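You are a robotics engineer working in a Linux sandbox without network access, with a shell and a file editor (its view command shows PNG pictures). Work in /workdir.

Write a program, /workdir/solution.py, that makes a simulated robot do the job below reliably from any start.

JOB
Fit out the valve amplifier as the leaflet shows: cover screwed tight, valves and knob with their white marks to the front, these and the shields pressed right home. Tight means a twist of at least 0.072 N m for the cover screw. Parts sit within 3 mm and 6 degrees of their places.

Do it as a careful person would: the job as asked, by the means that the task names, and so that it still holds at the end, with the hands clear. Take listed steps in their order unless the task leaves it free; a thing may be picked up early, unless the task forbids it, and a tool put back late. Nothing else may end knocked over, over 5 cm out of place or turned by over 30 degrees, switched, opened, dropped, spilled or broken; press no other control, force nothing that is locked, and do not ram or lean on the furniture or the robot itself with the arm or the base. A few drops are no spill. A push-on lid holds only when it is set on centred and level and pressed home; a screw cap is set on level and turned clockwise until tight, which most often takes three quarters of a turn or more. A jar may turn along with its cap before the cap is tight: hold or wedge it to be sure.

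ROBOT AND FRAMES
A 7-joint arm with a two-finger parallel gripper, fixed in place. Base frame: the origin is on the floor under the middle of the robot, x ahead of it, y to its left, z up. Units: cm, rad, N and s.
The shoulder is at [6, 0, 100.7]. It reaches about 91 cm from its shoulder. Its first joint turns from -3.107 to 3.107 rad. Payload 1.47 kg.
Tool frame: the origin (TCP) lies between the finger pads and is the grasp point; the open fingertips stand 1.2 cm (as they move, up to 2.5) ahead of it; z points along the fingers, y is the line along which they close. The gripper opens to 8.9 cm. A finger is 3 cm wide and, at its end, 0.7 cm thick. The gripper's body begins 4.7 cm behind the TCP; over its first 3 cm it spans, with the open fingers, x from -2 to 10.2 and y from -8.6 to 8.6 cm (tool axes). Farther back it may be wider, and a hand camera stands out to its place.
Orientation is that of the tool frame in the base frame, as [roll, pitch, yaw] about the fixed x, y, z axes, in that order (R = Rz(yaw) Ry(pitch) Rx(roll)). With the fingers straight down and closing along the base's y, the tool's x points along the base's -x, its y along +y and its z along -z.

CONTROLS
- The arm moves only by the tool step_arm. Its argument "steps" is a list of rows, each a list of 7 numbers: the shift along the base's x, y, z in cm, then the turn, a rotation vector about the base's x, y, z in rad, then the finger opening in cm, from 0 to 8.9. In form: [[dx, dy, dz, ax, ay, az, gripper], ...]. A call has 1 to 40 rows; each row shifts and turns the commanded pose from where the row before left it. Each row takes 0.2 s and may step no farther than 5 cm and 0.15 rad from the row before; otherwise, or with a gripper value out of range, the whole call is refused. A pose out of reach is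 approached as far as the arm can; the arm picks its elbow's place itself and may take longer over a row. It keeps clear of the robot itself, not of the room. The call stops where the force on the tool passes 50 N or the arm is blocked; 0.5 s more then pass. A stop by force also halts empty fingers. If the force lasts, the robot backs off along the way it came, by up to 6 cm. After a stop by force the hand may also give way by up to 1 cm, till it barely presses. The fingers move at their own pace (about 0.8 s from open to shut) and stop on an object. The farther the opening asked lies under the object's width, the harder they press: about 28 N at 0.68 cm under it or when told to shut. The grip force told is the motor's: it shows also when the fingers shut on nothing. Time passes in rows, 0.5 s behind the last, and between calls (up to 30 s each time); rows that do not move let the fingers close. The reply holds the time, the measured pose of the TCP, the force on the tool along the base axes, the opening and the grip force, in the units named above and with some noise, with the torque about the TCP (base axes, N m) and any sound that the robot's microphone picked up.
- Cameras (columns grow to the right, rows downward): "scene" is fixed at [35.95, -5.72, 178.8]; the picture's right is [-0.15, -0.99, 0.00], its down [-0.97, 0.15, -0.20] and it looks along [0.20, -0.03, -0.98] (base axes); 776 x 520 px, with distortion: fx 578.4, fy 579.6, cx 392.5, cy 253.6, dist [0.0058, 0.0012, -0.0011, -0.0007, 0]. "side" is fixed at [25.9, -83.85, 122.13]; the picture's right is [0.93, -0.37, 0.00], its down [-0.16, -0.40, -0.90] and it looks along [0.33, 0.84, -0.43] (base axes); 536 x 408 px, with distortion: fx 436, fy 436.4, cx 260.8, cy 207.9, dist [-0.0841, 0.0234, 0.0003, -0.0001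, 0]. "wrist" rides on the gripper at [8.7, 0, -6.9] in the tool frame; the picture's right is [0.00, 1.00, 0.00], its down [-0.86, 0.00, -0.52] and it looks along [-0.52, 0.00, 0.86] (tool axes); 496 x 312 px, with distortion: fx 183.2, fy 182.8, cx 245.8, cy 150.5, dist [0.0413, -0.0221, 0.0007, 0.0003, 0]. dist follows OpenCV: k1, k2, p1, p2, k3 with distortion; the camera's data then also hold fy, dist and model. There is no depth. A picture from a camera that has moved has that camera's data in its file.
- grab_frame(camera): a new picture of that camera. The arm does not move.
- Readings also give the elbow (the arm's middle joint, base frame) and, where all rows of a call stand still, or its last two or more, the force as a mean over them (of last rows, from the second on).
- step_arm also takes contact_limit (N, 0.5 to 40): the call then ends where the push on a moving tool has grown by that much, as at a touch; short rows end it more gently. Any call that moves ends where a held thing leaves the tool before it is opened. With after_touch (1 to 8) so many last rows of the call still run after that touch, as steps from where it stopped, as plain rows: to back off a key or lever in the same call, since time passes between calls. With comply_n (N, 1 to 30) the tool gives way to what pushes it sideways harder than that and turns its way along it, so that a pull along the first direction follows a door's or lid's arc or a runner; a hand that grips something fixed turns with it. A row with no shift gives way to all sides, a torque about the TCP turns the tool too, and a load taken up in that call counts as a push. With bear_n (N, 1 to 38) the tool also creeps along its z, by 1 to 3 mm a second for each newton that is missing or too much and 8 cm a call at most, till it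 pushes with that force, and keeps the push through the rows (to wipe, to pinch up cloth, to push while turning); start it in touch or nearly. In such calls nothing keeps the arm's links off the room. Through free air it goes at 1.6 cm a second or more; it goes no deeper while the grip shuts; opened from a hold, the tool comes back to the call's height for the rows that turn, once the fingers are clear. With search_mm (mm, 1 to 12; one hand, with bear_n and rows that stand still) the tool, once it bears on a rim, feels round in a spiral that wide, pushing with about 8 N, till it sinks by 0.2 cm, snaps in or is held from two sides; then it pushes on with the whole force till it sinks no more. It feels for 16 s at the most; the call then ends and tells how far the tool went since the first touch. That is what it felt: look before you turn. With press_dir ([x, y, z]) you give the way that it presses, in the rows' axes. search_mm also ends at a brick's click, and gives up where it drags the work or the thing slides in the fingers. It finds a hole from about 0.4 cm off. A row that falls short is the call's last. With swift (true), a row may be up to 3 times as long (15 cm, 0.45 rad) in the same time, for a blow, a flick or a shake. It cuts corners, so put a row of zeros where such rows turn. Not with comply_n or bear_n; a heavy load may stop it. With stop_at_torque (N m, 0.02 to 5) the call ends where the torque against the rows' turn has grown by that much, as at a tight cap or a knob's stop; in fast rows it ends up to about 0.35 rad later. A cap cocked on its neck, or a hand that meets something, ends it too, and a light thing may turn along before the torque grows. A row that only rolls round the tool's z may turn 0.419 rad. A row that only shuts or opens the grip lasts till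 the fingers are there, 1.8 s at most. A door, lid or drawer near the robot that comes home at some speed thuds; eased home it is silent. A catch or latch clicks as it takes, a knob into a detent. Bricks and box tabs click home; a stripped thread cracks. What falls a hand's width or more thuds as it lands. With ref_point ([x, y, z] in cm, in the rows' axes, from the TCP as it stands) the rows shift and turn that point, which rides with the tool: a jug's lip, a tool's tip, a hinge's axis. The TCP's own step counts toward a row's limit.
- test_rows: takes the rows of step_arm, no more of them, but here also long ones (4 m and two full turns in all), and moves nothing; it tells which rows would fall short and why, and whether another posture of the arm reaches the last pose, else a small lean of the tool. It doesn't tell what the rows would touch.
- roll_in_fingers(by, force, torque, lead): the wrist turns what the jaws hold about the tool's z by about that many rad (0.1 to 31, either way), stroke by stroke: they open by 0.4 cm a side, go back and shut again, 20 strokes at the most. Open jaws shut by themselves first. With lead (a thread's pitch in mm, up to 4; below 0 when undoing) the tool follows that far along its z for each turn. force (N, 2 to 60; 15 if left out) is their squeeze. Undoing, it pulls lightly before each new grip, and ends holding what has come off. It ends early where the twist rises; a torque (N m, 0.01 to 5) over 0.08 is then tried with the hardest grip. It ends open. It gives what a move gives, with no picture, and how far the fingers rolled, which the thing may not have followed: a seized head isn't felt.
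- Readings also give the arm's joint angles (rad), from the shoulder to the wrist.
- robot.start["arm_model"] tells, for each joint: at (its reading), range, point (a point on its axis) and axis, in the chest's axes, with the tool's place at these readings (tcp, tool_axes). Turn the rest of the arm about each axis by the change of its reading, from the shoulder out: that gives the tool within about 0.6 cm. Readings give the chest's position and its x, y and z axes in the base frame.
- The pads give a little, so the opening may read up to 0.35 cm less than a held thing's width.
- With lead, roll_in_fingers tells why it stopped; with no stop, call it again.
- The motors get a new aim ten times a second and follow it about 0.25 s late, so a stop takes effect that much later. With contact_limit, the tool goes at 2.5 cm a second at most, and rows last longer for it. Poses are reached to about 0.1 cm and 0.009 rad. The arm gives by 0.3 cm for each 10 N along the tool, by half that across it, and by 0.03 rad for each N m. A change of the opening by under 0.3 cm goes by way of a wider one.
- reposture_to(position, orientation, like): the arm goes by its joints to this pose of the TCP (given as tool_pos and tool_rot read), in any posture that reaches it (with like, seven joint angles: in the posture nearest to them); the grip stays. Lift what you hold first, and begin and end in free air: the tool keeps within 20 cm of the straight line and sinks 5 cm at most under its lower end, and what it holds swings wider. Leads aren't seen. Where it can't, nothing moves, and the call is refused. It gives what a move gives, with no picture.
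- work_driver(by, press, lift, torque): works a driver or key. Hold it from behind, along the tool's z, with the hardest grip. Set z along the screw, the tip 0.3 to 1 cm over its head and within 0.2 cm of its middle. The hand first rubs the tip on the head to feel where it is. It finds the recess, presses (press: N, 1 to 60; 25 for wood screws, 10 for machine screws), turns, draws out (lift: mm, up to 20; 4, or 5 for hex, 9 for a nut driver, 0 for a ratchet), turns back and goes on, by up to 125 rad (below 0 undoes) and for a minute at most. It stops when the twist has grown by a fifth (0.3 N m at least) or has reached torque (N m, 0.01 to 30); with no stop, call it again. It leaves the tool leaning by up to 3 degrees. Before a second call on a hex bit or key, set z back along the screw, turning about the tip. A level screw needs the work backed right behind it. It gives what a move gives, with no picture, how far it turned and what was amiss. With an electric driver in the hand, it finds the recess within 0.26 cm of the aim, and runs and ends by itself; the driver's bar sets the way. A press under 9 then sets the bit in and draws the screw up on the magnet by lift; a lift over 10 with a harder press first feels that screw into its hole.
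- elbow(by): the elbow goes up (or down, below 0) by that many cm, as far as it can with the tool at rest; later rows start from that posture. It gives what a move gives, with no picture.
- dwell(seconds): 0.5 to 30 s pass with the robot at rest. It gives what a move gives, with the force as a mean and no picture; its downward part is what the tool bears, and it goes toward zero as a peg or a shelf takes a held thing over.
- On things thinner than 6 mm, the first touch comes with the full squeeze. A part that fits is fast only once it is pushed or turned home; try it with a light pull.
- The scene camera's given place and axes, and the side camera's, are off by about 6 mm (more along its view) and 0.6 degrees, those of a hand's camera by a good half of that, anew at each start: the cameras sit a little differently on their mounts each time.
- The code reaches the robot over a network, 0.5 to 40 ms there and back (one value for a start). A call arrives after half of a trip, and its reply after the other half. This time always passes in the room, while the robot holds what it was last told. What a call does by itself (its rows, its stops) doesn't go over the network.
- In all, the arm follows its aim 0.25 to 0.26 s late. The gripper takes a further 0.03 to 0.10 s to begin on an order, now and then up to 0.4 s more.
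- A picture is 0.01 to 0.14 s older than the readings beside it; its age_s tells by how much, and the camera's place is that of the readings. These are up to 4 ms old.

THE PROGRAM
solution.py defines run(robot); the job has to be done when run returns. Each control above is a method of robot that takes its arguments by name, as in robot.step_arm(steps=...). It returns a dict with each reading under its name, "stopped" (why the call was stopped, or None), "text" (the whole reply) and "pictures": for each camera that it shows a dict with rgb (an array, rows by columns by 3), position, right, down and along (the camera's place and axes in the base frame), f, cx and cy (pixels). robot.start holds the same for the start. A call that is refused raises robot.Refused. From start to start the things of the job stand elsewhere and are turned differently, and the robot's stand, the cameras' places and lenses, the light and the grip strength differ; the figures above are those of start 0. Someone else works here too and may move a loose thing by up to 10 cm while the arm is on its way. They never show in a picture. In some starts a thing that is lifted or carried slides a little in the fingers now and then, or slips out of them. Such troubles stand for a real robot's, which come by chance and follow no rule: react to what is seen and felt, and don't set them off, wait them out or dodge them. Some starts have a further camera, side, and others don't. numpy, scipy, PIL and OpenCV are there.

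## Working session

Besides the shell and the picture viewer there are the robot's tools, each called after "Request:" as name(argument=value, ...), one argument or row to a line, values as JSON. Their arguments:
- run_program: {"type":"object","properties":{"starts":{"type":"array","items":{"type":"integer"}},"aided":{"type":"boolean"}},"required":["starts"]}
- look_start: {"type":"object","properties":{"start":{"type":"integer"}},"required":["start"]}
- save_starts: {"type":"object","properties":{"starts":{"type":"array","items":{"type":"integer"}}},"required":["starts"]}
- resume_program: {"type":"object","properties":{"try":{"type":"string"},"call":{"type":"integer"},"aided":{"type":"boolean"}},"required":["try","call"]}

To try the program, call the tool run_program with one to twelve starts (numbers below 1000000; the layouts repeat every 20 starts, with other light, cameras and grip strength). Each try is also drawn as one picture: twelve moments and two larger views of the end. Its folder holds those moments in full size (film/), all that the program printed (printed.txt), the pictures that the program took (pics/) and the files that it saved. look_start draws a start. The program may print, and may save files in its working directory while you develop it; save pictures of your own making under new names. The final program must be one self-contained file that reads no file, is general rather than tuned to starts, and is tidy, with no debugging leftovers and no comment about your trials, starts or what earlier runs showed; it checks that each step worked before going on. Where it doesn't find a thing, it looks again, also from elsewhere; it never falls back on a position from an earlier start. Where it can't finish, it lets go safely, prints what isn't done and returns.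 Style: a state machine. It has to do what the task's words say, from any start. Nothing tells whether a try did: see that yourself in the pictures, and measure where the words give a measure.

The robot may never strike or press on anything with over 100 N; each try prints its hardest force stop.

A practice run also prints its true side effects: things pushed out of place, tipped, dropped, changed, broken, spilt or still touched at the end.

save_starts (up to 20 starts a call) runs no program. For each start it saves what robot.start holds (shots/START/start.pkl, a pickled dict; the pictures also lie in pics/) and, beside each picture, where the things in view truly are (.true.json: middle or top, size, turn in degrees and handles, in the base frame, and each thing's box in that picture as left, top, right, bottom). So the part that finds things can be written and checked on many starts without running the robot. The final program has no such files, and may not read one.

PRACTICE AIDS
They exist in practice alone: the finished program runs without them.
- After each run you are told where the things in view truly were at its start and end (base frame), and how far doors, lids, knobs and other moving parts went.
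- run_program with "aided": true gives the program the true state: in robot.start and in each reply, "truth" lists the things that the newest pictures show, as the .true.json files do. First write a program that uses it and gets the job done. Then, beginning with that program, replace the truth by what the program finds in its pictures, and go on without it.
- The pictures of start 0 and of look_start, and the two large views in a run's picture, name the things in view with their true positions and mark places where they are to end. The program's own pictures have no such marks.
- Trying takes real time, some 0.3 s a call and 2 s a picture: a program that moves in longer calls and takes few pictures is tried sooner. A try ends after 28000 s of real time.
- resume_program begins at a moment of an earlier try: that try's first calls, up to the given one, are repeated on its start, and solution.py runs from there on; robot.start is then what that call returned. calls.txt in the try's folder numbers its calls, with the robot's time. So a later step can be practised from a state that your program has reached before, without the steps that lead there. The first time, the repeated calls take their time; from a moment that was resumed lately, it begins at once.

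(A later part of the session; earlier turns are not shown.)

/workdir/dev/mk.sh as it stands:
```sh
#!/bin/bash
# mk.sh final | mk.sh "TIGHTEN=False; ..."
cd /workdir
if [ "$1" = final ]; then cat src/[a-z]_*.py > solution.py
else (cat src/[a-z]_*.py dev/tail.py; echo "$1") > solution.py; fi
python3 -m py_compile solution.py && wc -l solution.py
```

```bash
cd /workdir && cat src/e_arm.py
```

```text
# ------------------------------------------------------------------------------------------------ arm and eyes

CHASSIS_FIT = 0.62      # with most of its landmarks hidden, the chassis fits nearly this well in wrong places


class Arm:
    """The robot's controls in terms of hand poses."""

    def __init__(self, robot):
        self.robot, self.opening = robot, min(robot.start['finger_gap'], 8.9)
        self.snapped = False        # whether the part in work has been heard to snap home
        self.note(robot.start)

    def note(self, reply):
        self.reply, self.gap, self.joints = reply, reply['finger_gap'], np.array(reply['joint angles'])
        self.position = np.array(reply['tool_pos'], float)
        self.axes = Rotation.from_euler('xyz', reply['tool_rot']).as_matrix()
        heard = reply.get('text', '').partition('heard')[2].partition('\n')[0]
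        if 'snap' in heard or 'pop' in heard:
            self.snapped = heard.rfind('snap') > heard.rfind('pop')

    @property
    def pose(self):
        return np.r_[self.position, math.atan2(self.axes[0, 1], -self.axes[1, 1]), math.atan2(self.axes[2, 0], -self.axes[2, 2])]

    @property
    def load(self):
        """The force that pushes the hand up."""
        return self.reply.get('mean force', self.reply['force'])[2]

    def at(self, point):
        """Where a point of the tool frame is."""
        return self.position + self.axes @ point

    def step(self, rows, **options):
        """Run rows of shifts and turns; tells whether they all ran."""
        for first in range(0, len(rows), 40):
            steps = [[*map(float, row), float(self.opening)] for row in rows[first:first + 40]]
            self.note(self.robot.step_arm(steps=steps, **options))
            if self.reply['stopped'] or 'out of reach' in self.reply['text']:
                return False
        return True

    def nudge(self, shift, turn=(0.0, 0.0, 0.0)):
        """Shift the hand a little, and rest while the force is read."""
        self.step([np.r_[shift, turn], np.zeros(6), np.zeros(6)])

    def give_way(self, shift, point=None):
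        """Nudge the hand, and let it yield to a push from the side; and to a torque about a point of the tool frame."""
        force, turn = np.array(self.reply.get('mean force', self.reply['force'])), np.zeros(3)
        if point is not None:
            lever = self.axes @ point
            turn = np.clip(0.05 * (self.reply['moment'] - np.cross(lever / 100, force)), -0.012, 0.012)
            shift = shift - np.cross(turn, lever)
        self.nudge(shift + np.clip(0.02 * force, -0.08, 0.08) * [1, 1, 0], turn)

    def rows_through(self, poses):
        turns = Rotation.from_matrix([self.axes, *tool_axes(poses[:, 3], poses[:, 4])])
        return np.c_[np.diff(np.vstack([self.position, poses[:, :3]]), axis=0), (turns[1:] * turns[:-1].inv()).as_rotvec()]

    def follow(self, poses):
        """Go through the poses of a planned path and come to rest."""
        if not self.step(np.r_[self.rows_through(poses), np.zeros((1, 6))]):
            raise Trouble(f"the arm was stopped on its way: {self.reply['stopped'] or 'out of reach'}")

    def line(self, pose, pace=0.5, touch=None):
        """Go straight to a pose, by pace for each row; tells whether it got there without a touch."""
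        whole = self.rows_through(pose[None])[0]
        count = math.ceil(max(np.linalg.norm(whole[:3]) / pace, np.linalg.norm(whole[3:]) / 0.06, 1))
        return self.step([whole / count] * count, **({'contact_limit': touch} if touch else {}))

    def align(self, pose, point, tolerance=0.05):
        """Nudge the hand until a point of the tool frame lies where it would at this pose.

        The joints move in small jumps, so the tolerance is eased from try to try."""
        axes = tool_axes(*pose[3:])
        for attempt in range(12):
            miss = pose[:3] + axes @ point - self.at(point)
            turn = Rotation.from_matrix(axes @ self.axes.T).as_rotvec()
            turn *= np.linalg.norm(turn) > 0.007 + 0.001 * attempt
            if np.linalg.norm(miss * [1, 1, 0.4]) < tolerance + 0.004 * attempt and not turn.any():
                return
            row = (0.6 if attempt else 0.9) * np.r_[miss - np.cross(turn, self.axes @ point), turn]
            self.step([row / max(np.linalg.norm(row[:3]), np.linalg.norm(row[3:]) / 0.06, 1.0)])

    def fingers(self, opening):
        self.opening = float(np.clip(opening, 0.0, 8.9))
        self.step(np.zeros((1, 6)))

    def bear(self, force, rows=8, slide=(0.0, 0.0)):
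        """Press straight down with a force, sliding sideways at first."""
        steps = np.zeros((rows, 6))
        steps[:3, :2] = np.divide(slide, 3)
        self.step(steps, bear_n=force, press_dir=DOWN.tolist())

    def feel_round(self):
        """Bear on a rim and spiral until what is held sinks in."""
        self.step(np.zeros((4, 6)), bear_n=5.0, search_mm=5.0, press_dir=DOWN.tolist())

    def run_screwdriver(self):
        """Press on the screwdriver, which then runs, for some seconds; tells whether the twist has reached its mark.

        The hand creeps round with the bit, as the stop by torque needs a turn to measure against."""
        self.step([[0, 0, 0, 0, 0, -0.004]] * 25, bear_n=8.0, press_dir=DOWN.tolist(), stop_at_torque=SCREW_TWIST)
        return 'torque grew' in (self.reply['stopped'] or '') or abs(self.reply['moment'][2]) > 1.5 * SCREW_TWIST

    def reposture(self, joints):
        """Take the posture nearest to these joint angles, with the tool where it is."""
        self.note(self.robot.reposture_to(position=self.position.tolist(), like=joints.tolist(),
                                          orientation=Rotation.from_matrix(self.axes).as_euler('xyz').tolist()))


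class Eyes:
    """Takes pictures and finds the things of the job in them."""

    def __init__(self, robot, arm, world):
        self.robot, self.arm, self.world = robot, arm, world
        self.mount = np.zeros(6)
        self.corrections = {}       # for each fixed camera, its true place and axes

    def hand(self):
        spheres = hand_spheres(self.arm.gap)
        picture = Picture(self.robot.grab_frame(camera='wrist')['pictures']['wrist'], self.arm.at(CAMERA_IN_TOOL), self.mount)
        self.mask(picture, spheres[spheres[:, 2] > -6.0])
        return picture

    def mask(self, picture, spheres):
        """Leave out of a picture what these spheres of the tool frame hide."""
        picture.mask_out(self.arm.position + spheres[:, :3] @ self.arm.axes.T, spheres[:, 3] + 0.25)

    def fixed(self, camera):
        links = [np.array(self.arm.reply['elbow']), self.arm.at([0.0, 0.0, -30.0]), self.arm.position]
        centres = np.concatenate([np.linspace(a, b, 10) for a, b in zip(links, links[1:])])
        data = self.robot.grab_frame(camera=camera)['pictures'][camera]
        picture = Picture(data, data['position'])
        picture.mask_out(centres, np.full(len(centres), 6.0))
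        if camera in self.corrections:
            picture.place, picture.axes = self.corrections[camera]
        return picture

    def correct(self, camera, picture):
        """Shift a fixed camera so that it shows the chassis where the hand's camera has measured it."""
        true = self.world.chassis
        seen = find_chassis(picture, true.foot, 5.0)
        if seen is not None:
            freedoms = np.r_[level_freedoms(0.3, 0.02), [np.r_[3.0 * unit(true.foot - picture.place), 0, 0, 0]]]
            foot, axes, _ = fit_outline(picture, 'chassis', seen.foot, rot_z(seen.yaw), freedoms)
            turn = rot_z(true.yaw) @ axes.T
            self.corrections[camera] = picture.place, picture.axes = true.foot + turn @ (picture.place - foot), turn @ picture.axes

    def fit_chassis(self, picture, guess):
        """The chassis by those of its landmarks that its parts do not hide."""
        prisms = np.array([thing.prism() for thing in [guess, *(self.world.at_home(place, guess) for place in self.world.fitted)]])

        def hidden(points):
            sight = picture.place - points
            rays = points[:, None] + np.arange(0.2, 13.0, 0.8)[:, None] * (sight / sight[:, 2:])[:, None]
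            return ((prism_gaps(rays, prisms) < 0) & (rays[..., 2, None] < prisms[:, 6])).any((1, 2))
        return fit_thing(picture, guess, 0.8, 0.07, hidden)

    def refind_chassis(self, picture):
        """The chassis near where it was, or None."""
        former = self.world.chassis
        guesses = [former] + [guess for guess in search(picture, 'chassis', former.foot, 14.0, 4)
                              if abs(wrap(guess.yaw - former.yaw)) < 1.0]
        best = max((self.fit_chassis(picture, guess) for guess in guesses), key=lambda thing: thing.score)
        return best if best.score > CHASSIS_FIT else None

    def take_stock(self, picture, centre, half, kinds=('stand', 'other stand', 'rack', 'cover', 'shield', 'block', 'knob')):
        """Find the loose things round centre and bring the world up to date; returns what was found.

        A thing that is not where one was known must show better than one that is."""
        world, centre, fresh = self.world, np.r_[centre[:2], self.world.bench], []
        for kind in filter(world.wanted, kinds):
            found, known = [], world.of_kind(kind)
            upright = kind in TOOL_COLOURS and (kind, 0) not in world.emptied
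            for guess in search_stand(picture, kind, centre, half) if upright else search(picture, kind, centre, half, 5):
                if guess.score > 0.25 and world.is_free(guess, fresh):
                    former = min(known, key=lambda other: math.dist(other.foot, guess.foot), default=None)
                    moved = math.inf if former is None else math.dist(former.foot, guess.foot)
                    thing = self.verify(picture, guess, former)
                    if thing.score > (0.5 if moved < 3.0 else 0.56 if world.lacks(kind) else 0.62 if moved < 13.0 else 1.0):
                        found.append(thing)
            found = distinct(found)[:world.wanted(kind)]
            world.merge(kind, found, picture)
            fresh += found
        return fresh

    def verify(self, picture, guess, former):
        """Fit a match by its edges, and check it by what only the real thing has."""
        thing = fit_thing(picture, guess, 0.8, 0.1 * (KINDS[guess.kind].half[0] > 0))
        if thing.kind == 'rack':
            valves = [fit_thing(picture, valve, 0.3).score for valve in self.world.contents(thing)]
            thing.score = 0.5 * thing.score + 0.5 * np.mean([score for score in valves if score] or [thing.score])
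        elif thing.kind == 'shield':
            thing.score = 0.5 * (thing.score + guess.score)
        elif thing.kind == 'knob':
            mark, clarity = find_mark(picture, 'knob', thing.foot, np.eye(3))
            thing.yaw, thing.score = mark, thing.score * (clarity > 0.25)
        elif thing.kind in HOLES and former is not None and abs(wrap(thing.yaw - former.yaw)) > math.pi / 2:
            thing.yaw = wrap(thing.yaw + math.pi)
        return thing

    def part(self, picture, thing, shift):
        """Measure a part where it stands, and tell whether its mark shows; None if it is not there."""
        found = fit_thing(picture, thing, shift, {'cover': 0.1, 'tool': 0.3}.get(thing.kind, 0.0))
        if found.score < (0.36 if thing.kind == 'shield' else 0.5):     # a shield mirrors the bench
            return None, False
        mark = self.mark(picture, thing.kind, found.foot, np.eye(3))
        if mark is not None:
            found.yaw = mark
        return found, mark is not None or thing.kind not in MARKED

    @staticmethod
    def mark(picture, kind, foot, axes):
        """Direction of a part's white mark in these axes; None if it has none or it does not show."""
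        if kind not in MARKED:
            return None
        mark, clarity = find_mark(picture, kind, foot, axes)
        if clarity < (0.055 if kind == 'driver' else 0.25):
            return None
        return mark + (find_line(picture, foot, axes @ rot_z(mark), 0.3)[0] if kind == 'knob' else 0.0)

    def held(self, picture, hold):
        """How the part sits in the fingers as the picture has it; None if it does not show."""
        arm, kind, turn = self.arm, hold.kind, 0.0
        foot, axes, across = arm.at(hold.foot), arm.axes @ hold.axes(), arm.axes[:, 1]
        along = np.cross(across, axes[:, 2])
        if kind == 'screw':
            return None
        if kind == 'tool':
            foot, axes, score = fit_screwdriver(picture, foot, axes @ rot_z(-hold.spin))
            score -= 0.3
        elif kind == 'knob':
            # Only its line shows against the dark fingers; a shift of that is taken as a slide along the knob's axis.
            turn, apparent, score = find_line(picture, foot, axes, 0.9)
            sight = foot + axes[:, 2] * KINDS['knob'].height - picture.place
            foot = foot - axes[:, 2] * ((apparent - foot) @ along) * (sight @ axes[:, 2]) / (sight @ along)
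            score -= 0.4
        else:
            freedoms = np.array([np.r_[0.6 * along, 0, 0, 0], np.r_[0.8 * axes[:, 2], 0, 0, 0],
                                 0.1 * np.r_[np.cross(across, foot - arm.position), across]])
            starts = np.arange(-3, 4) if kind == 'cover' else [0]       # its slots also match when they are a few off
            fits = [fit_outline(picture, kind, foot + start * along, axes, freedoms) for start in starts]
            foot, axes, score = max(fits, key=lambda fit: fit[2])
            if kind in VALVES:
                centred = fit_outline(picture, kind, foot, axes, np.c_[[0.2 * across, 0.15 * along], np.zeros((2, 3))])[0]
                turn = self.mark(picture, kind, centred, axes) or 0.0
        upright = arm.axes.T @ axes[:, 2]
        seen = Hold(kind, arm.axes.T @ (foot - arm.position), math.atan2(upright[0], -upright[2]), hold.spin + turn)
        return seen if score > 0.4 else None
```

```bash
cd /workdir && sed -n 1,300p src/f_job.py
```

```text
# ---------------------------------------------------------------------------------------------------- the job

# Spots that the hand's camera searches: how far beyond the chassis and how far to its left.
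SWEEP_SPOTS = ((10, 28), (10, -28), (-6, 30), (-6, -30), (22, -8), (22, 12), (10, 48), (10, -48))
KNOB_TOLERANCE = math.radians(3.5)


class Odds:
    """How likely a hole is at each level offset from its site. Tries that miss it narrow that down."""
    SPOTS = np.stack(np.meshgrid(*[np.arange(-55, 56) * 0.02] * 2), -1)

    def __init__(self, yaw, spread, catch, middle=(0.0, 0.0)):
        """The spread is along the pads and across them; a try that is within catch of the hole finds it."""
        self.catch = catch
        self.odds = (4.0 + (((self.SPOTS - middle) @ rot_z(yaw)[:2, :2] / spread) ** 2).sum(2)) ** -3

    def best(self):
        return self.SPOTS.reshape(-1, 2)[np.argmax(cv2.GaussianBlur(self.odds, (0, 0), 0.5 * self.catch / 0.02))]

    def missed(self, spot, by=0.0, by_less_than=math.inf):
        away = np.linalg.norm(self.SPOTS - spot, axis=2)
        self.odds[(away < max(by, self.catch)) | (away > by_less_than)] *= 0.15


class State(Enum):
    SURVEY = auto()
    CALIBRATE = auto()
    SWEEP = auto()
    NEXT = auto()
    LOCATE = auto()
    APPROACH = auto()
    GRASP = auto()
    CARRY = auto()
    SET_DOWN = auto()
    FEEL_IN = auto()
    DRIVE = auto()
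    PRESS_IN = auto()
    RELEASE = auto()
    PRESS_TOP = auto()
    CHECK = auto()
    TURN_KNOB = auto()
    PUT_BACK = auto()
    RECOVER = auto()
    GIVE_UP = auto()
    FINISH = auto()
    DONE = auto()


class Job:
    """The state machine. Each state is a method that does its step, checks it and names the next state."""
    TRIES = 8

    def __init__(self, robot):
        self.robot, self.world, self.arm = robot, World(), Arm(robot)
        self.kin = Kinematics(robot.start)
        self.planner, self.eyes = Planner(self.kin, self.world), Eyes(robot, self.arm, self.world)
        self.steps, self.undone = list(STEPS), []
        self.surveys, self.troubles, self.calibrated = 0, 0, False
        self.scene = None       # the newest picture of the fixed camera
        self.picture = None     # the newest picture of the part over its place
        self.part = None        # the part in work, as it last stood
        self.astray = False     # whether it stands badly at its place and is to be taken again
        self.hold = None        # how it is to sit, or sits, in the fingers
        self.holding = False
        self.bias = None        # a hold as the camera showed it, and as it was
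        self.yaw = 0.0          # the part's yaw at its place

    @property
    def action(self):
        return self.steps[0][0]

    @property
    def place(self):
        return self.steps[0][1]

    @property
    def site(self):
        return self.part.foot if self.action == 'put back' else self.world.site(self.place)

    def run(self, state=State.SURVEY):
        while state is not State.DONE:
            try:
                state = getattr(self, state.name.lower())()
            except (Trouble, self.robot.Refused) as trouble:
                print(f'{state.name.lower()}: {trouble}')
                self.troubles += 1
                last_resort = {State.GIVE_UP: State.FINISH, State.FINISH: State.DONE}
                state = last_resort.get(state, State.RECOVER if self.troubles < self.TRIES else State.GIVE_UP)
        if self.undone:
            print('Not done: ' + ', '.join(f'{action} the {place.name}' for action, place in self.undone))
        else:
            print('The amplifier is fitted out.')

    # ------------------------------------------------------------------------------------------------ moves

    def go(self, pose):
        """Go to a pose by a path that keeps clear."""
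        spheres = hand_spheres(max(self.arm.gap, self.arm.opening))
        if self.holding:
            spheres = np.r_[spheres, self.hold.spheres()]
        path = self.planner.route(self.arm.pose, self.arm.joints[6], pose, spheres, self.hold.kind if self.holding else None)
        if path is None:
            raise Trouble('there is no clear way')
        self.arm.follow(path)
        if self.holding:
            self.check_grip()

    def go_to_see(self, spot, height, side=None, slant=0.4):
        """Bring the hand's camera over a spot; tells whether that could be done."""
        try:
            self.go(self.planner.view(spot, self.arm.pose, height, side, slant))
        except Trouble:
            return False
        return True

    def rise_to(self, z):
        """Go straight up till the TCP is at least that high."""
        self.arm.line(shifted(self.arm.pose, UP * max(z - self.arm.position[2], 0.3)), pace=1.5)

    def park(self):
        """Draw the arm back to where it hides least of the work from the fixed camera."""
        data, here = self.robot.start['pictures']['scene'], self.kin.polar(self.arm.pose, self.arm.joints[6])
        eye, along = np.array(data['position']), np.array(data['along'])
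        middle = eye + along * (BENCH_Z - eye[2]) / along[2] if self.world.chassis is None else self.world.chassis.foot
        azimuth = self.kin.azimuth(middle)
        sights = unit(middle + np.outer(np.arange(-40, 41, 10), rot_z(azimuth)[:, 1]) - eye)

        def in_the_way(polar):
            wrist = self.kin.from_polar(polar)[:3] + UP * 25.0
            return np.maximum(16.0 - np.linalg.norm(np.cross(wrist - eye, sights), axis=1), 0).sum() + abs(polar[0] - here[0])

        parks = sorted((np.array([azimuth + side, 30.0, BENCH_Z + 31.0, np.clip(here[3], -1.7, 1.7), 0.0])
                        for side in (-0.9, 0.0, 0.9)), key=in_the_way)
        park = parks[self.surveys % len(parks)]
        if self.calibrated:
            self.go(self.kin.from_polar(park))
        else:
            self.arm.follow(self.planner.between([here, park]))
        self.raise_elbow()

    def raise_elbow(self):
        """In free air, bring an elbow that has drifted aside back to where the planner takes it to be."""
        joints = self.kin.solve(self.arm.pose[None])[0][0]
        if 0.15 < np.abs(joints - self.arm.joints)[3:].max() < 1.5 and abs(joints[6]) < MAX_ROLL + 0.2:
            self.arm.reposture(joints)

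    def check_grip(self):
        if abs(self.arm.gap - KINDS[self.hold.kind].width + 0.1) > 0.35:
            self.holding = False
            raise Trouble(f'the {self.hold.kind} is not in the fingers')

    def foot_height(self):
        """Height of the held part's foot over its site."""
        return self.arm.at(self.hold.foot)[2] - self.site[2]

    def foot_offset(self):
        """How far the held part's foot is off its site, along x and y."""
        return (self.arm.at(self.hold.foot) - self.site)[:2]

    def over(self, height, offset=(0.0, 0.0), twist=0.0):
        """The hand pose that has the held part's foot that high over its site."""
        return self.hold.pose(self.site + np.r_[offset, height], self.yaw + twist)

    def poise(self, offset):
        """Bring the held part down its site's axis, to just over where it meets; tells whether it touched nothing."""
        arm, place = self.arm, self.place
        high = place.clear > place.meet + 0.5 and self.foot_height() > place.clear - 1.0
        if self.foot_height() < place.meet + 0.2:
            arm.line(shifted(arm.pose, UP * (place.meet + 0.4 - self.foot_height())), pace=0.3, touch=12.0)
        for gate in [place.clear + 0.5] * bool(high) + [place.meet + 0.4]:
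            if not arm.line(self.over(gate, offset), pace=0.4, touch=3.0):
                return False
            arm.align(self.over(gate, offset), self.hold.foot, 0.06)
        return True

    def lower(self, offset=(0.0, 0.0)):
        """Lower the held part until it touches."""
        if self.poise(offset):
            self.arm.line(self.over(self.place.home - 0.6, offset), pace=0.12, touch=3.0)

    def push(self, offset, limits):
        """Press in small steps until the part snaps home or resists, then ease off. The limits hold outside and inside.

        Till it touches, the part is kept on its aim; from then on the hand goes where the seat leads it."""
        arm, place, touched = self.arm, self.place, False
        for _ in range(60):
            depth = place.meet - self.foot_height()
            if arm.snapped or self.foot_height() < place.home - 0.5 or arm.load > np.interp(depth, (0.1, 0.5), limits):
                break
            touched = touched or arm.load > 1.5 or depth > 0.3
            down = DOWN * (0.12 if arm.load < 4.0 else 0.08)
            if touched:
                arm.give_way(down, self.hold.foot if self.holding else None)
            else:
                arm.nudge(down + 0.6 * np.r_[offset - self.foot_offset(), 0.0])
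        arm.nudge(UP * GIVE * max(arm.load - 1.0, 0.0))

    def run_down(self, weight):
        """Load the screwdriver and let it run while it sinks; tells whether the screw has got tight."""
        arm, spot, stalls, sunk = self.arm, self.foot_offset(), 0, math.inf
        for _ in range(8):
            if arm.load - weight < 4.5:
                arm.nudge(np.r_[0.7 * (spot - self.foot_offset()), -0.08])      # under load the arm creeps sideways
        while sunk > 0.08 or stalls == 1:
            before = self.foot_height()
            stalls = stalls + 1 if arm.run_screwdriver() else 0
            self.check_grip()
            sunk = before - self.foot_height()
            if stalls > 1 or (stalls and self.foot_height() < self.place.home + 0.15):
                return True
        return False

    def look_holding(self):
        """Measure how the part sits in the fingers; returns the picture, less what the part hides."""
        picture = self.eyes.hand()
        seen = self.eyes.held(picture, self.hold)
        if seen is not None:
            seen = seen.moved(*self.bias)
            if seen.kind != 'tool' or math.dist(seen.foot, self.hold.foot) > 0.25:      # its far tip is measured roughly
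                self.hold = seen
        self.eyes.mask(picture, self.hold.spheres())
        return picture

    def follow_chassis(self, seen, doubt):
        """Take over a new measure of the chassis if it differs by more than its doubt; tells whether it did."""
        place = self.place
        moved = math.dist(seen.point(place.u, place.v, DECK), self.world.site(place)) > doubt
        if moved or abs(wrap(seen.yaw - self.world.chassis.yaw)) > 0.1 * doubt:
            self.world.chassis = seen
        return seen is self.world.chassis

    def step_done(self):
        self.steps.pop(0)
        self.troubles = 0
        return State.NEXT

    def take_again(self, part, reason):
        """The part stands badly at its place, and counts as a loose one again."""
        self.world.fitted.remove(self.place)
        self.world.loose.append(part)
        self.part, self.astray = part, True
        raise Trouble(reason)

    # ----------------------------------------------------------------------------------------------- states

    def survey(self):
        """Find the chassis and the loose things with the fixed camera."""
        self.park()
        self.surveys += 1
        self.scene = self.eyes.fixed('scene')
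        if self.calibrated:
            chassis = self.eyes.refind_chassis(self.scene)
            if chassis is not None:
                self.follow_chassis(chassis, 1.0)
        else:
            chassis = find_chassis(self.scene, self.scene.on_level(self.scene.centre, self.world.bench), 55.0)
            if chassis is None:
                raise Trouble('the chassis is not in sight')
            self.world.chassis = chassis
        self.eyes.take_stock(self.scene, self.world.chassis.foot, 55.0)
        return State.SWEEP if self.calibrated else State.CALIBRATE

    def calibrate(self):
        """Measure the chassis and the hand camera's mount from three views, then correct the fixed camera."""
        sign, pictures = math.copysign(1.0, -self.arm.joints[6]), []
        for yaw, tilt in ((1.7 * sign, -0.1), (0.0, 0.35), (-1.7 * sign, 0.2)):
            target = self.world.chassis.point(-1.5, 0.0, DECK)
            self.go(self.planner.view(target, self.arm.pose, 21.0, yaws=[yaw], tilts=[tilt]))
            pictures.append(self.eyes.hand())
        chassis = find_chassis(pictures[1], self.world.chassis.foot, 14.0)
        if chassis is None:
            raise Trouble('the chassis is not where it was seen')
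        self.eyes.mount, self.world.chassis, miss = calibrate(pictures, chassis, self.eyes.mount)
        if miss > 0.4:
            raise Trouble('the views of the chassis do not agree')
        self.calibrated = True
        self.eyes.correct('scene', self.scene)
        self.eyes.take_stock(self.scene, self.world.chassis.foot, 55.0)
        return State.SWEEP

    def sweep(self):
        """Search round the chassis with the hand's camera for what is still missing."""
        world = self.world
        needed = {HOLDER.get(place.kind, place.kind) for _, place in self.steps}
        outward = rot_z(self.kin.azimuth(world.chassis.foot))
        small = [thing.foot for thing in world.loose if thing.kind in ('cover', 'shield', 'block', 'knob')]
        middle = np.mean(small or [world.chassis.foot], axis=0)
        spots = [world.chassis.foot + outward @ (*spot, 0.0) for spot in SWEEP_SPOTS]
        for spot in sorted(spots, key=lambda spot: math.dist(spot, middle)):
            if not any(map(world.lacks, needed)):
                break
            self.rise_to(world.bench + 29.0)
            if self.go_to_see(spot, 42.0):
                self.eyes.take_stock(self.eyes.hand(), spot, 24.0)
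        return State.NEXT

    def next(self):
        if not self.steps:
```

```bash
cd /workdir && sed -n 301,600p src/f_job.py
```

```text
            return State.FINISH
        if self.holding:
            return State.PUT_BACK if self.action == 'put back' else State.CARRY
        if self.action == 'put back':
            self.undone.append(self.steps[0])
            return self.step_done()
        if self.place in self.world.fitted:
            return State.CHECK
        return State.APPROACH if self.astray else State.LOCATE

    def locate(self):
        """Look at where a part of the kind should stand, from several sides if need be, and choose the part and its hold."""
        kind = self.place.kind
        height, slant = (22.0, 0.7) if kind in VALVES else (42.0, 0.4) if kind == 'tool' else (27.0, 0.4)
        self.arm.opening = 8.9
        self.raise_elbow()
        for aim in sorted(self.world.of_kind(kind), key=lambda thing: math.dist(thing.foot, self.arm.position)):
            front = aim.yaw if kind in VALVES else self.kin.azimuth(aim.foot) + math.pi
            for side in (front if kind in (*VALVES, 'tool') else None, front + 0.8, front - 0.8, front + 1.7, front - 1.7):
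                if not self.go_to_see(aim.foot, height, side, slant):
                    continue
                picture = self.eyes.hand()
                fresh = self.eyes.take_stock(picture, aim.foot, 17.0)
                offers = [thing for holder in fresh for thing in [holder, *self.world.contents(holder)] if thing.kind == kind]
                if kind == 'tool' and not offers:       # from close by it may hide its stand
                    offers = [aim]
                seen = [self.eyes.part(picture, offer, 0.9 if kind == 'tool' else 0.35) for offer in offers]
                parts = [part for part, whole in seen if whole]
                options = [(*self.planner.choose_hold(part, self.place), part) for part in parts]
                if options:
                    _, self.hold, self.part = min(options, key=lambda option: option[0])
                    if self.hold is None:
                        raise Trouble(f'the hand has no room at the {kind}')
                    return State.APPROACH
        self.world.doubt(HOLDER.get(kind, kind))
        raise Trouble(f'no {kind} is found')

    def approach(self):
        """Hover at the part and measure it from close by."""
        self.arm.opening = self.planner.opening_for(self.part.kind)
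        self.go(self.planner.hover(self.hold.pose(self.part.foot, self.part.yaw), self.part))
        seen, _ = self.eyes.part(self.eyes.hand(), self.part, 0.6)
        if seen is None or math.dist(seen.foot, self.part.foot) > 0.5 or abs(wrap(seen.yaw - self.part.yaw)) > 0.3:
            raise Trouble(f'the {self.part.kind} no longer stands as it did')
        self.part = seen
        return State.GRASP

    def grasp(self):
        """Go in, shut the fingers and draw the part out."""
        arm, part = self.arm, self.part
        grasp = self.hold.pose(part.foot, part.yaw)
        arm.line(self.planner.hover(grasp, part))
        if not arm.line(grasp, touch=4.0):
            raise Trouble(f'the hand touched something on its way to the {part.kind}')
        arm.align(grasp, np.array([0.0, 0.0, 1.5]), 0.08)
        arm.fingers(KINDS[part.kind].width - 1.0)
        self.check_grip()
        self.hold = replace(self.hold, foot=arm.axes.T @ (part.foot - arm.position) * [1, 0, 1])
        seen = self.eyes.held(self.eyes.hand(), self.hold)
        if seen is not None and abs((seen.top() - self.hold.top()) @ tool_axes(0.0, self.hold.lean)[0]) > 0.8:
            raise Trouble(f'the {part.kind} has been moved')
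        # Little of the knob or the screwdriver shows in the fingers, so only changes from this view will count.
        self.bias = (seen if seen and part.kind in ('knob', 'tool') else self.hold, self.hold)
        pull_out = self.place.clear + 1.0 - self.foot_height() if self.astray else self.world.pull_out(part)
        self.holding, self.astray, arm.snapped = True, False, False
        self.world.take(part)
        if not arm.line(shifted(grasp, UP * pull_out), pace=0.6, touch=20.0):
            raise Trouble(f'the {part.kind} does not come free')
        self.check_grip()
        return State.NEXT

    def carry(self):
        """Bring the part over its place, and look at how it sits in the fingers and where the chassis is."""
        self.yaw, _ = self.planner.choose_yaw(self.hold, self.place)
        for _ in range(3):
            self.go(self.over(self.place.clear + 2.0))
            former = self.hold
            self.picture = self.look_holding()
            chassis = self.eyes.fit_chassis(self.picture, self.world.chassis)
            moved = chassis.score > CHASSIS_FIT and self.follow_chassis(chassis, 0.45)
            if not moved and math.dist(former.foot, self.hold.foot) < 0.4 and abs(former.spin - self.hold.spin) < 0.07:
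                break
        return {'cover': State.SET_DOWN, 'screw': State.FEEL_IN, 'tool': State.DRIVE}.get(self.place.kind, State.PRESS_IN)

    def set_down(self):
        """Lower the cover to the deck, and centre it on its posts from just above."""
        self.lower()
        rest = self.foot_height()
        if abs(rest) > 0.4:
            raise Trouble('the cover does not come down on the deck')
        self.arm.align(self.over(rest + 0.1), self.hold.foot, 0.025)
        self.check_grip()
        return State.RELEASE

    def feel_in(self):
        """Peck with the screw until it is in the cover's hole, then slide it over the post until it drops in."""
        arm, place = self.arm, self.place
        cover = fit_thing(self.picture, self.world.at_home(PLACES[0]), 0.6, 0.1)
        if cover.score < 0.5:
            raise Trouble('the cover does not show')
        hole = self.world.hole_offset(cover, place)
        spread = (0.16, 0.11)       # the screw leans most easily along the pads
        in_cover = Odds(arm.pose[3], spread, 0.13, hole * max(1 - 0.06 / max(np.linalg.norm(hole), 1e-6), 0))
        in_post = Odds(arm.pose[3], spread, 0.08)
        arm.line(self.over(place.clear + 0.5, in_cover.best()), touch=3.0)
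        for _ in range(20):
            if self.foot_height() > POST + 0.1:
                arm.align(self.over(place.meet + 0.25, in_cover.best()), self.hold.foot, 0.05)
                arm.line(self.over(place.home - 0.2, in_cover.best()), pace=0.1, touch=2.5)
            else:
                arm.bear(2.5, rows=7, slide=in_post.best() - self.foot_offset())
            if self.foot_height() < POST - 0.15:
                break
            (in_cover if self.foot_height() > POST + 0.1 else in_post).missed(self.foot_offset())
        if self.foot_height() > place.home + 0.15:
            arm.bear(3.0, rows=10)
        self.check_grip()
        if not -0.25 < self.foot_height() - place.home < 0.4 or np.linalg.norm(self.foot_offset()) > 0.4:
            raise Trouble(f'the {place.name} does not drop into its post')
        return State.RELEASE

    def drive(self):
        """Feel for the screw's recess with the bit, and run the screw down until the twist has reached its mark."""
        arm, place = self.arm, self.place
        arm.nudge(np.zeros(3))
        odds, weight = Odds(arm.pose[3], (0.25, 0.14), 0.17), arm.load
        for _ in range(10):
            self.lower(odds.best())
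            spot, on_head = self.foot_offset(), self.foot_height() > place.home + 0.15
            tight = self.run_down(weight)
            arm.line(shifted(arm.pose, UP * (place.clear + 0.6 - self.foot_height())), pace=0.3)
            if tight:
                return self.step_done()
            odds.missed(spot, *((0.0, 0.65) if on_head else (0.4,)))
            self.look_holding()
        raise Trouble(f'the {place.name} does not get tight')

    def press_in(self):
        """Set the part on its socket or shaft and press until it snaps home, or at least stands well in."""
        odds, yaw, keyed = Odds(self.arm.pose[3], (0.12, 0.08), 0.15), self.yaw, self.place.kind in VALVES
        for twist in (0.0, 0.09, -0.09, 0.0, 0.0, 0.0, 0.16, -0.16):
            self.yaw = yaw + twist * keyed
            spot = odds.best() if self.yaw == yaw else np.zeros(2)
            self.poise(spot)
            self.push(spot, (9.0, 16.0) if keyed else (7.0, 11.0))
            self.check_grip()
            if self.yaw == yaw:
                odds.missed(self.foot_offset())
            if not self.arm.snapped:
                self.look_holding()
            if self.arm.snapped or self.foot_height() < self.place.meet - 0.6:
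                return State.RELEASE
        raise Trouble(f'the {self.place.name} does not go in')

    def let_go(self, part):
        self.arm.fingers(self.planner.opening_for(part.kind))
        self.holding = False
        self.rise_to(part.foot[2] + KINDS[part.kind].height + 5.0)

    def release(self):
        self.world.fitted.append(self.place)
        self.let_go(self.world.at_home(self.place))
        return State.CHECK if self.arm.snapped or self.place.kind in ('cover', 'screw') else State.PRESS_TOP

    def press_top(self):
        """Press on a part that is in but not home with the shut fingertips."""
        grip, self.hold = self.hold, self.planner.choose_press(self.hold, self.place, self.yaw)
        self.arm.fingers(0.0)
        self.arm.line(self.over(self.place.meet + 0.8))
        self.lower()
        self.push(np.zeros(2), (14.0, 28.0))
        part = Thing(grip.kind, self.site + UP * self.foot_height(), self.yaw)
        self.rise_to(self.arm.position[2] + 4.0)
        self.hold = grip
        if not self.arm.snapped:
            self.take_again(part, f'the {self.place.name} does not snap home')
        return State.CHECK

    def check(self):
        """Look at the part in its place. A valve or shield that has snapped in is home, and can only face the right way."""
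        place, home = self.place, self.world.at_home(self.place)
        if place.kind in VALVES or place.kind == 'shield':
            return self.step_done()
        seen, whole = self.eyes.part(self.eyes.hand(), home, 0.5)
        if not whole:
            self.go(self.planner.view(home.foot, self.arm.pose, 20.0, side=self.troubles * 2.0))
            seen, whole = self.eyes.part(self.eyes.hand(), home, 0.5)
        if not whole:
            raise Trouble(f'the {place.name} does not show at its place')
        if place.kind == 'cover' and max(np.linalg.norm(self.world.hole_offset(seen, head)) for head in HEADS) > 0.22:
            self.take_again(replace(seen, yaw=self.yaw + wrap(seen.yaw - home.yaw)), 'the cover is off its posts')
        if place.kind == 'knob' and abs(wrap(seen.yaw - home.yaw)) > KNOB_TOLERANCE:
            self.part = replace(home, yaw=seen.yaw)
            return State.TURN_KNOB
        return self.step_done()

    def turn_knob(self):
        """Take the knob again and turn its mark to the front."""
        arm, knob = self.arm, self.part
        error = wrap(knob.yaw - self.yaw)
        arm.opening = self.planner.opening_for('knob')
        self.go(self.over(self.place.clear + 2.0))
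        if arm.line(self.over(self.place.home + 0.15), touch=4.0):
            arm.align(self.over(self.place.home + 0.15), self.hold.foot, 0.06)
            arm.fingers(KINDS['knob'].width - 1.0)
            arm.line(self.over(self.place.home + 0.15, twist=-error))
        self.let_go(knob)
        self.troubles += 1
        return State.CHECK if self.troubles < self.TRIES else State.GIVE_UP

    def put_back(self):
        """Stand the held part where it came from; if that is a holder, look first whether it has been moved."""
        arm, world, place = self.arm, self.world, self.place
        self.yaw = self.part.yaw
        if self.part.hole is not None:
            kind, number = self.part.hole
            former, = world.of_kind(kind)
            short = rot_z(self.yaw - self.hold.spin) @ (-9.0 - 3.0 * (self.troubles % 3), 0.0, 0.0)
            self.go(self.over(15.0, short[:2]) if kind == 'stand' else self.over(place.clear + 4.0))
            found = self.eyes.take_stock(self.look_holding(), former.foot, 14.0, [kind])
            if not found:
                raise Trouble(f'the {kind} is not in sight')
            foot = found[0].point(*HOLES[kind][number][1:])
            if math.dist(foot, self.part.foot) > 0.5:
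                self.part = replace(self.part, foot=foot, yaw=self.part.yaw + wrap(found[0].yaw - former.yaw))
                self.yaw = self.part.yaw
        self.go(self.over(place.clear + 1.5))
        odds = Odds(arm.pose[3], (0.4, 0.25), 0.45)
        for _ in range(5):
            self.lower(odds.best())
            odds.missed(self.foot_offset())
            if self.part.hole is not None and self.foot_height() > 0.6:
                arm.feel_round()
            self.check_grip()
            if abs(self.foot_height()) < 0.6:
                self.let_go(self.part)
                world.restore(self.part)
                return self.step_done()
        raise Trouble(f'the {place.name} does not go back')

    def recover(self):
        """Get clear, look at the chassis or the whole bench anew, and take up the step again."""
        arm = self.arm
        if self.holding:
            self.check_grip()
            free = not arm.snapped and arm.line(shifted(arm.pose, UP * max(self.place.clear + 2.0 - self.foot_height(), 0.3)),
                                                pace=0.3, touch=20.0)
            if not free and self.action == 'fit' and np.linalg.norm(self.foot_offset()) < 0.6:
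                return State.RELEASE
            self.rise_to(arm.position[2] + self.world.bench + 18.0 - arm.at(self.hold.foot)[2])
            chassis = self.eyes.refind_chassis(self.look_holding())
            if chassis is not None:
                self.follow_chassis(chassis, 0.45)
            return State.NEXT
        arm.fingers(max(arm.opening, arm.gap + 1.4))
        if self.part is not None and math.dist(arm.position[:2], self.part.foot[:2]) < 4.0:
            arm.line(max(arm.pose, self.planner.hover(arm.pose, self.part), key=lambda pose: pose[2]))
        self.rise_to(self.world.bench + 20.0)
        return State.NEXT if self.calibrated and self.troubles % 2 else State.SURVEY

    def give_up(self):
        """Leave the rest undone. What is held goes back where it stood or, failing that, is set down where it is."""
        self.undone += [step for step in self.steps if step not in self.undone]
        if self.holding and self.action != 'put back':
            self.steps, self.troubles = [('put back', way_back(self.place.name, self.hold.kind))], 0
            return State.RECOVER
        if self.holding:
            self.arm.line(shifted(self.arm.pose, UP * (self.world.bench - 0.5 - self.arm.at(self.hold.foot)[2])), touch=3.0)
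            self.arm.fingers(self.planner.opening_for(self.hold.kind))
            self.holding = False
        return State.FINISH

    def finish(self):
        """Leave the hand open and clear of the work."""
        self.rise_to(self.world.bench + 26.0)
        self.surveys = 0
        self.park()
        return State.DONE


def run(robot):
    Job(robot).run()
```

```bash
cd /workdir && cat dev/tail.py && cat dev/rs.py && cat dev/xlib.py && cat dev/off.py && cat dev/x10.py && cp -r src src_039 && dev/mk.sh "VERBOSE=False; PEEK=True"
```

```text
# ---- development wrapper
import pickle, time, traceback
np.set_printoptions(precision=2, suppress=True, linewidth=220)
NAMES = {'amplifier chassis': 'chassis', 'transformer cover': 'cover', 'cover screw': 'screw', 'volume knob': 'knob', 'rectifier valve': 'rectifier', 'driver valve': 'driver', 'power valve': 'power', 'valve shield': 'shield', 'valve rack': 'rack', 'cover screw block': 'block', 'blue screwdriver block': 'stand', 'electric cross screwdriver': 'tool'}
PLAIN = ('t', 'tool_pos', 'tool_rot', 'force', 'mean force', 'moment', 'finger_gap', 'gripper_force', 'joint angles', 'elbow', 'chest position', 'chest axes', "joints allow a turn about the tool's z of")
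class Spy:
    def __init__(s, robot):
        s.r, s.start, s.Refused, s.log, s.job, s.state, s.truth, s.n = robot, robot.start, robot.Refused, [], None, '', [], 0
    def __getattr__(s, name):
        def call(**kw):
            d = getattr(s.r, name)(**kw); s.n += 1; j = s.job
            if name == 'grab_frame':
                s.truth = d.get('truth', [])
                s.log.append(dict(n=s.n, state=s.state, step=(j.action, j.place.name) if j.steps else None, nsteps=len(j.steps), cam=kw['camera'], pic=d['pictures'][kw['camera']], truth=s.truth,
                                  reply={k: v for k, v in j.arm.reply.items() if k not in ('pictures', 'truth', 'arm_model')}, mount=j.eyes.mount.copy(), holding=j.holding, yaw=j.yaw, opening=j.arm.opening, snapped=j.arm.snapped,
                                  hold=j.hold and vars(j.hold).copy(), part=j.part and vars(j.part).copy(), chassis=j.world.chassis and vars(j.world.chassis).copy(), bias=j.bias and [vars(b).copy() for b in j.bias], visited=list(j.world.visited),
                                  loose=[vars(t).copy() for t in j.world.loose], emptied=set(j.world.emptied), fitted=[p.name for p in j.world.fitted], corr=dict(j.eyes.corrections)))
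            else:
                extra = [l for l in d['text'].split('\n') if l.split(':')[0] not in PLAIN and 'so far' not in l]
                feel = s.state in ('feel_in', 'press_in', 'press_top', 'drive', 'put_back', 'set_down', 'turn_knob') and j.steps and ('contact_limit' in kw or 'bear_n' in kw or 'mean force' in d and len(kw['steps']) == 3)
                if feel:
                    print(f"      #{s.n} foot", np.array(d['tool_pos']) + Rotation.from_euler('xyz', d['tool_rot']).apply(j.hold.foot) - j.site, 'bear' if 'bear_n' in kw else 'line' if 'contact_limit' in kw else 'nudge', d.get('mean force', d['force']), f"Mz={d['moment'][2]} gap={d['finger_gap']}", [e[:40] for e in extra] or '')
                elif extra or VERBOSE:
                    print(f"      #{s.n} {name} { {k: v for k, v in kw.items() if k not in ('steps', 'press_dir', 'like', 'position', 'orientation')} } t={d['t']} p={d['tool_pos']} F={d.get('mean force', d['force'])} gap={d['finger_gap']} gf={d['gripper_force']}", [e[:90] for e in extra])
            return d
        return call
    def true(s, kind, near):
        best = None
        for x in s.truth:
            if NAMES.get(x['name']) == kind:
                h = {'chassis': 11.0, 'tool': 30.6}.get(kind, KINDS[kind].height)
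                t = Thing(kind, np.array([*x['centre'][:2], x['centre'][2] - h / 2]), wrap(math.radians(x['yaw'] + {'chassis': 90, 'knob': -90}.get(kind, 0))), x['tilt'])
                if best is None or math.dist(t.foot, near) < math.dist(best.foot, near): best = t
        return best
    def cmp(s, tag, t):
        g = s.true(t.kind, t.foot)
        e = wrap(t.yaw - g.yaw) if g else 0
        if t.kind in ('cover', 'block', 'stand'): e = wrap(2 * e) / 2
        if t.kind == 'tool': e = wrap(4 * e) / 4
        if t.kind in ('screw', 'shield'): e = 0
        print(f'   {tag} {t.kind} {t.foot} s={t.score:.2f}', f'err {t.foot - g.foot} yaw {math.degrees(e):.1f} tilt {g.score}' if g else 'no truth')
class DevJob(Job):
    pass
def traced(name):
    def state(self):
        spy = self.robot; spy.state = name; t0 = time.process_time()
        if name != 'next': print(f"#{spy.n} t={self.arm.reply['t']} {name} {self.place.name if self.steps else ''}")
        place = self.place if self.steps else None
        out = getattr(Job, name)(self)
        if name == 'calibrate': print('   mount', np.round(self.eyes.mount, 3).tolist()); spy.cmp('', self.world.chassis)
        if name in ('survey', 'calibrate', 'sweep'): print('   ', [(t.kind, np.round(t.foot[:2], 1).tolist(), round(t.score, 2)) for t in self.world.loose])
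        if name in ('locate', 'approach'): spy.cmp('', self.part)
        if name in ('locate', 'grasp', 'carry'): print(f'   hold {self.hold.foot} lean {math.degrees(self.hold.lean):.1f} spin {math.degrees(self.hold.spin):.1f}')
        if name == 'carry':
            A = self.arm.axes @ self.hold.axes(); h = {'tool': 30.6}.get(self.hold.kind, KINDS[self.hold.kind].height) / 2
            spy.cmp('in hand', Thing(self.hold.kind, self.arm.at(self.hold.foot) + h * (A[:, 2] - UP), math.atan2(A[1, 0], A[0, 0])))
            spy.cmp('fit', self.eyes.fit_chassis(self.picture, self.world.chassis))
        if name == 'check':
            if PEEK and spy.log[-1]['state'] != 'check': self.eyes.hand()
            if spy.log[-1]['state'] == 'check': spy.cmp('RESULT', self.world.at_home(place))
            if place.kind == 'screw': spy.cmp('RESULT', self.world.at_home(PLACES[0]))
        return out
    return state
for _s in State:
    if _s is not State.DONE: setattr(DevJob, _s.name.lower(), traced(_s.name.lower()))
VERBOSE = False; ONLY = None; RESUME = None; FIRST = 'NEXT'; PEEK = True; experiment = None
def make_job(robot):
    spy = Spy(robot)
    if not RESUME:
        spy.job = job = DevJob(spy); return spy, job
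    import base64, zlib
    st, e = pickle.loads(zlib.decompress(base64.b64decode(RESUME)))
    spy.start = st; spy.job = job = DevJob(spy); spy.n = e['n']
    job.arm.note(robot.start if 'tool_pos' in robot.start else robot.dwell(seconds=0.5)); job.arm.opening = e['opening']; job.arm.snapped = e['snapped']
    w = job.world; w.chassis = Thing(**e['chassis']); w.loose = [Thing(**t) for t in e['loose']]; w.emptied = e['emptied']; w.visited = e['visited']
    w.fitted = [p for p in PLACES if p.name in e['fitted']]; job.eyes.mount = e['mount']; job.eyes.corrections = e['corr']; job.calibrated = True
    job.holding = e['holding']; job.hold = e['hold'] and Hold(**e['hold']); job.part = e['part'] and Thing(**e['part']); job.yaw = e.get('yaw', 0.0)
    job.bias = e['bias'] and [Hold(**b) for b in e['bias']]
    job.steps = job.steps[[(a, p.name) for a, p in job.steps].index(e['step']):]
    return spy, job
def run(robot):
    import sys
    out = sys.stdout; sys.stdout = open('trace.txt', 'w')
    spy, job = make_job(robot)
    job.steps = [s for s in job.steps if ONLY is None or s[1].kind in ONLY]
    try:
        if experiment: experiment(spy, job)
        else: job.run(State[FIRST]) if RESUME else job.run()
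    except Exception: traceback.print_exc(file=sys.stdout)
    sys.stdout.close(); sys.stdout = out
    lines = open('trace.txt').read().splitlines()
    for l in [l for l in lines if l and l[0] not in ' #'][-(40 if experiment else 6):]: print(l[:200 if experiment else 120])
    pickle.dump(dict(log=spy.log, start={k: v for k, v in spy.start.items()}), open('log.pkl', 'wb'))
# rs.py RUN CALL "opts" [experiment.py] : dev build that resumes with the job's state as it was at that picture
import sys, pickle, base64, glob, zlib
run, call, opts = sys.argv[1], int(sys.argv[2]), sys.argv[3]
D = pickle.load(open(f'/workdir/runs/{run}/log.pkl', 'rb'))
e = max((e for e in D['log'] if e['n'] <= call), key=lambda e: e['n'])
e = {k: v for k, v in e.items() if k not in ('pic', 'truth', 'reply')}
st = dict(D['start']); st.pop('truth', None); st['pictures'] = {c: {k: v for k, v in p.items() if k != 'rgb'} for c, p in st['pictures'].items()}
print(e['n'], e['state'], e['step'])
src = ''.join(open(p).read() for p in sorted(glob.glob('/workdir/src/[a-z]_*.py'))) + open('/workdir/dev/tail.py').read()
src += f"RESUME = {base64.b64encode(zlib.compress(pickle.dumps((st, e))))!r}\n{opts}\n"
if len(sys.argv) > 4: src += open('/workdir/dev/xlib.py').read() + open(sys.argv[4]).read()
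compile(src, 'solution.py', 'exec'); open('/workdir/solution.py', 'w').write(src)


def truths(robot, *names, cam='wrist'):
    T = robot.grab_frame(camera=cam)['truth']
    return [x for x in T if NAMES.get(x['name']) in names]
def show(T):
    return [(x['name'][-6:], x['centre'], x['yaw'], x['tilt']) for x in T]
def say(arm, tag=''):
    d = arm.reply
    extra = [l for l in d['text'].split('\n') if l.split(':')[0] not in ('t', 'tool_pos', 'tool_rot', 'force', 'mean force', 'moment', 'finger_gap', 'gripper_force', 'joint angles', 'elbow', 'chest position', 'chest axes', "joints allow a turn about the tool's z of")]
    print(tag, f"t={d['t']} p={d['tool_pos']} F={d.get('mean force', d['force'])} gap={d['finger_gap']}", [e[:60] for e in extra])
# offline helpers: all sources in this namespace, logs as pictures
import pickle, sys, glob, os
os.environ['OMP_NUM_THREADS']='1'
_src=''.join(open(p).read() for p in sorted(glob.glob('/workdir/src/[a-z]_*.py'))); open('/tmp/sol_cat.py','w').write(_src)
exec(compile(_src,'/tmp/sol_cat.py','exec'))
np.set_printoptions(precision=2, suppress=True, linewidth=200)
NAMES = {'amplifier chassis': 'chassis', 'transformer cover': 'cover', 'cover screw': 'screw', 'volume knob': 'knob', 'rectifier valve': 'rectifier', 'driver valve': 'driver', 'power valve': 'power', 'valve shield': 'shield', 'valve rack': 'rack', 'cover screw block': 'block', 'blue screwdriver block': 'stand', 'electric cross screwdriver': 'tool'}
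def log(run): return pickle.load(open(f'/workdir/runs/{run}/log.pkl','rb'))
class FakeArm(Arm):
    def __init__(s,e): s.note(e['reply']); s.opening=s.gap
class FakeRobot:
    def __init__(s,e): s.e=e
    def grab_frame(s,camera): return {'pictures':{camera:s.e['pic']}}
def restore(e):
    w=World(); w.chassis=e['chassis'] and Thing(**e['chassis']); w.loose=[Thing(**t) for t in e['loose'] if t['kind'] in KINDS]; w.visited=e.get('visited',[]); w.emptied=set(e['emptied']); w.fitted=[p for p in PLACES if p.name in e['fitted']]
    arm=FakeArm(e); eyes=Eyes(FakeRobot(e),arm,w); eyes.mount=e['mount']; eyes.corrections=e['corr']
    return w,arm,eyes,(eyes.hand() if e['cam']=='wrist' else eyes.fixed(e['cam']))
def trues(e,kind):
    out=[]
    for x in e['truth']:
        if NAMES.get(x['name'])==kind:
            h={'chassis':11.0,'tool':30.6}.get(kind,KINDS[kind].height)
            out.append(Thing(kind,np.array([*x['centre'][:2],x['centre'][2]-h/2]),wrap(math.radians(x['yaw']+{'chassis':90,'knob':-90}.get(kind,0))),x['tilt']))
    return out
def true_near(e,kind,at): return min(trues(e,kind),key=lambda t:math.dist(t.foot,at),default=None)
def crop(P,point,h,size=240,img=None):
    im=cv2.getRectSubPix(P.rgb if img is None else img,(2*h,2*h),tuple(map(float,P.project(point))))
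    return cv2.resize(im,(size,size),interpolation=cv2.INTER_CUBIC)
def save(name,img): cv2.imwrite(f'/workdir/v/{name}.png',np.ascontiguousarray(img[...,::-1]))
def world_of(e):
    w=World(); w.chassis=Thing(**e['chassis']); w.loose=[Thing(**t) for t in e['loose']]; w.visited=list(e['visited']); w.emptied=set(e['emptied']); w.fitted=[p for p in PLACES if p.name in e['fitted']]
    return w
def experiment(spy, job):
    arm = job.arm; spy.state = 'x'
    job.yaw = job.part.yaw
    job.go(job.over(job.place.clear + 1.5))
    job.eyes.hand()
    try: spy.grab_frame(camera='side')
    except Exception as e: print(e)
    for k, off in enumerate([(-0.2, 0.1), (0.2, 0.1), (0.0, -0.25), (0.45, 0.0)]):
        job.lower(np.array(off))
        print('peck', off, job.foot_offset(), round(job.foot_height(), 2), arm.reply['force'])
        if job.foot_height() > 1:
            t0 = arm.reply['t']
            arm.step(np.zeros((4, 6)), bear_n=5.0, search_mm=5, press_dir=DOWN.tolist())
            say(arm, '  search'); print('  ', [l for l in arm.reply['text'].split('\n') if l.split(':')[0] not in PLAIN], job.foot_offset(), round(job.foot_height(), 2), round(arm.reply['t'] - t0, 1))
            print('  ', show(truths(spy, 'tool', 'stand', cam='scene')))
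        arm.line(shifted(arm.pose, UP * (7.5 - job.foot_height())), pace=0.4)
2024 solution.py
```

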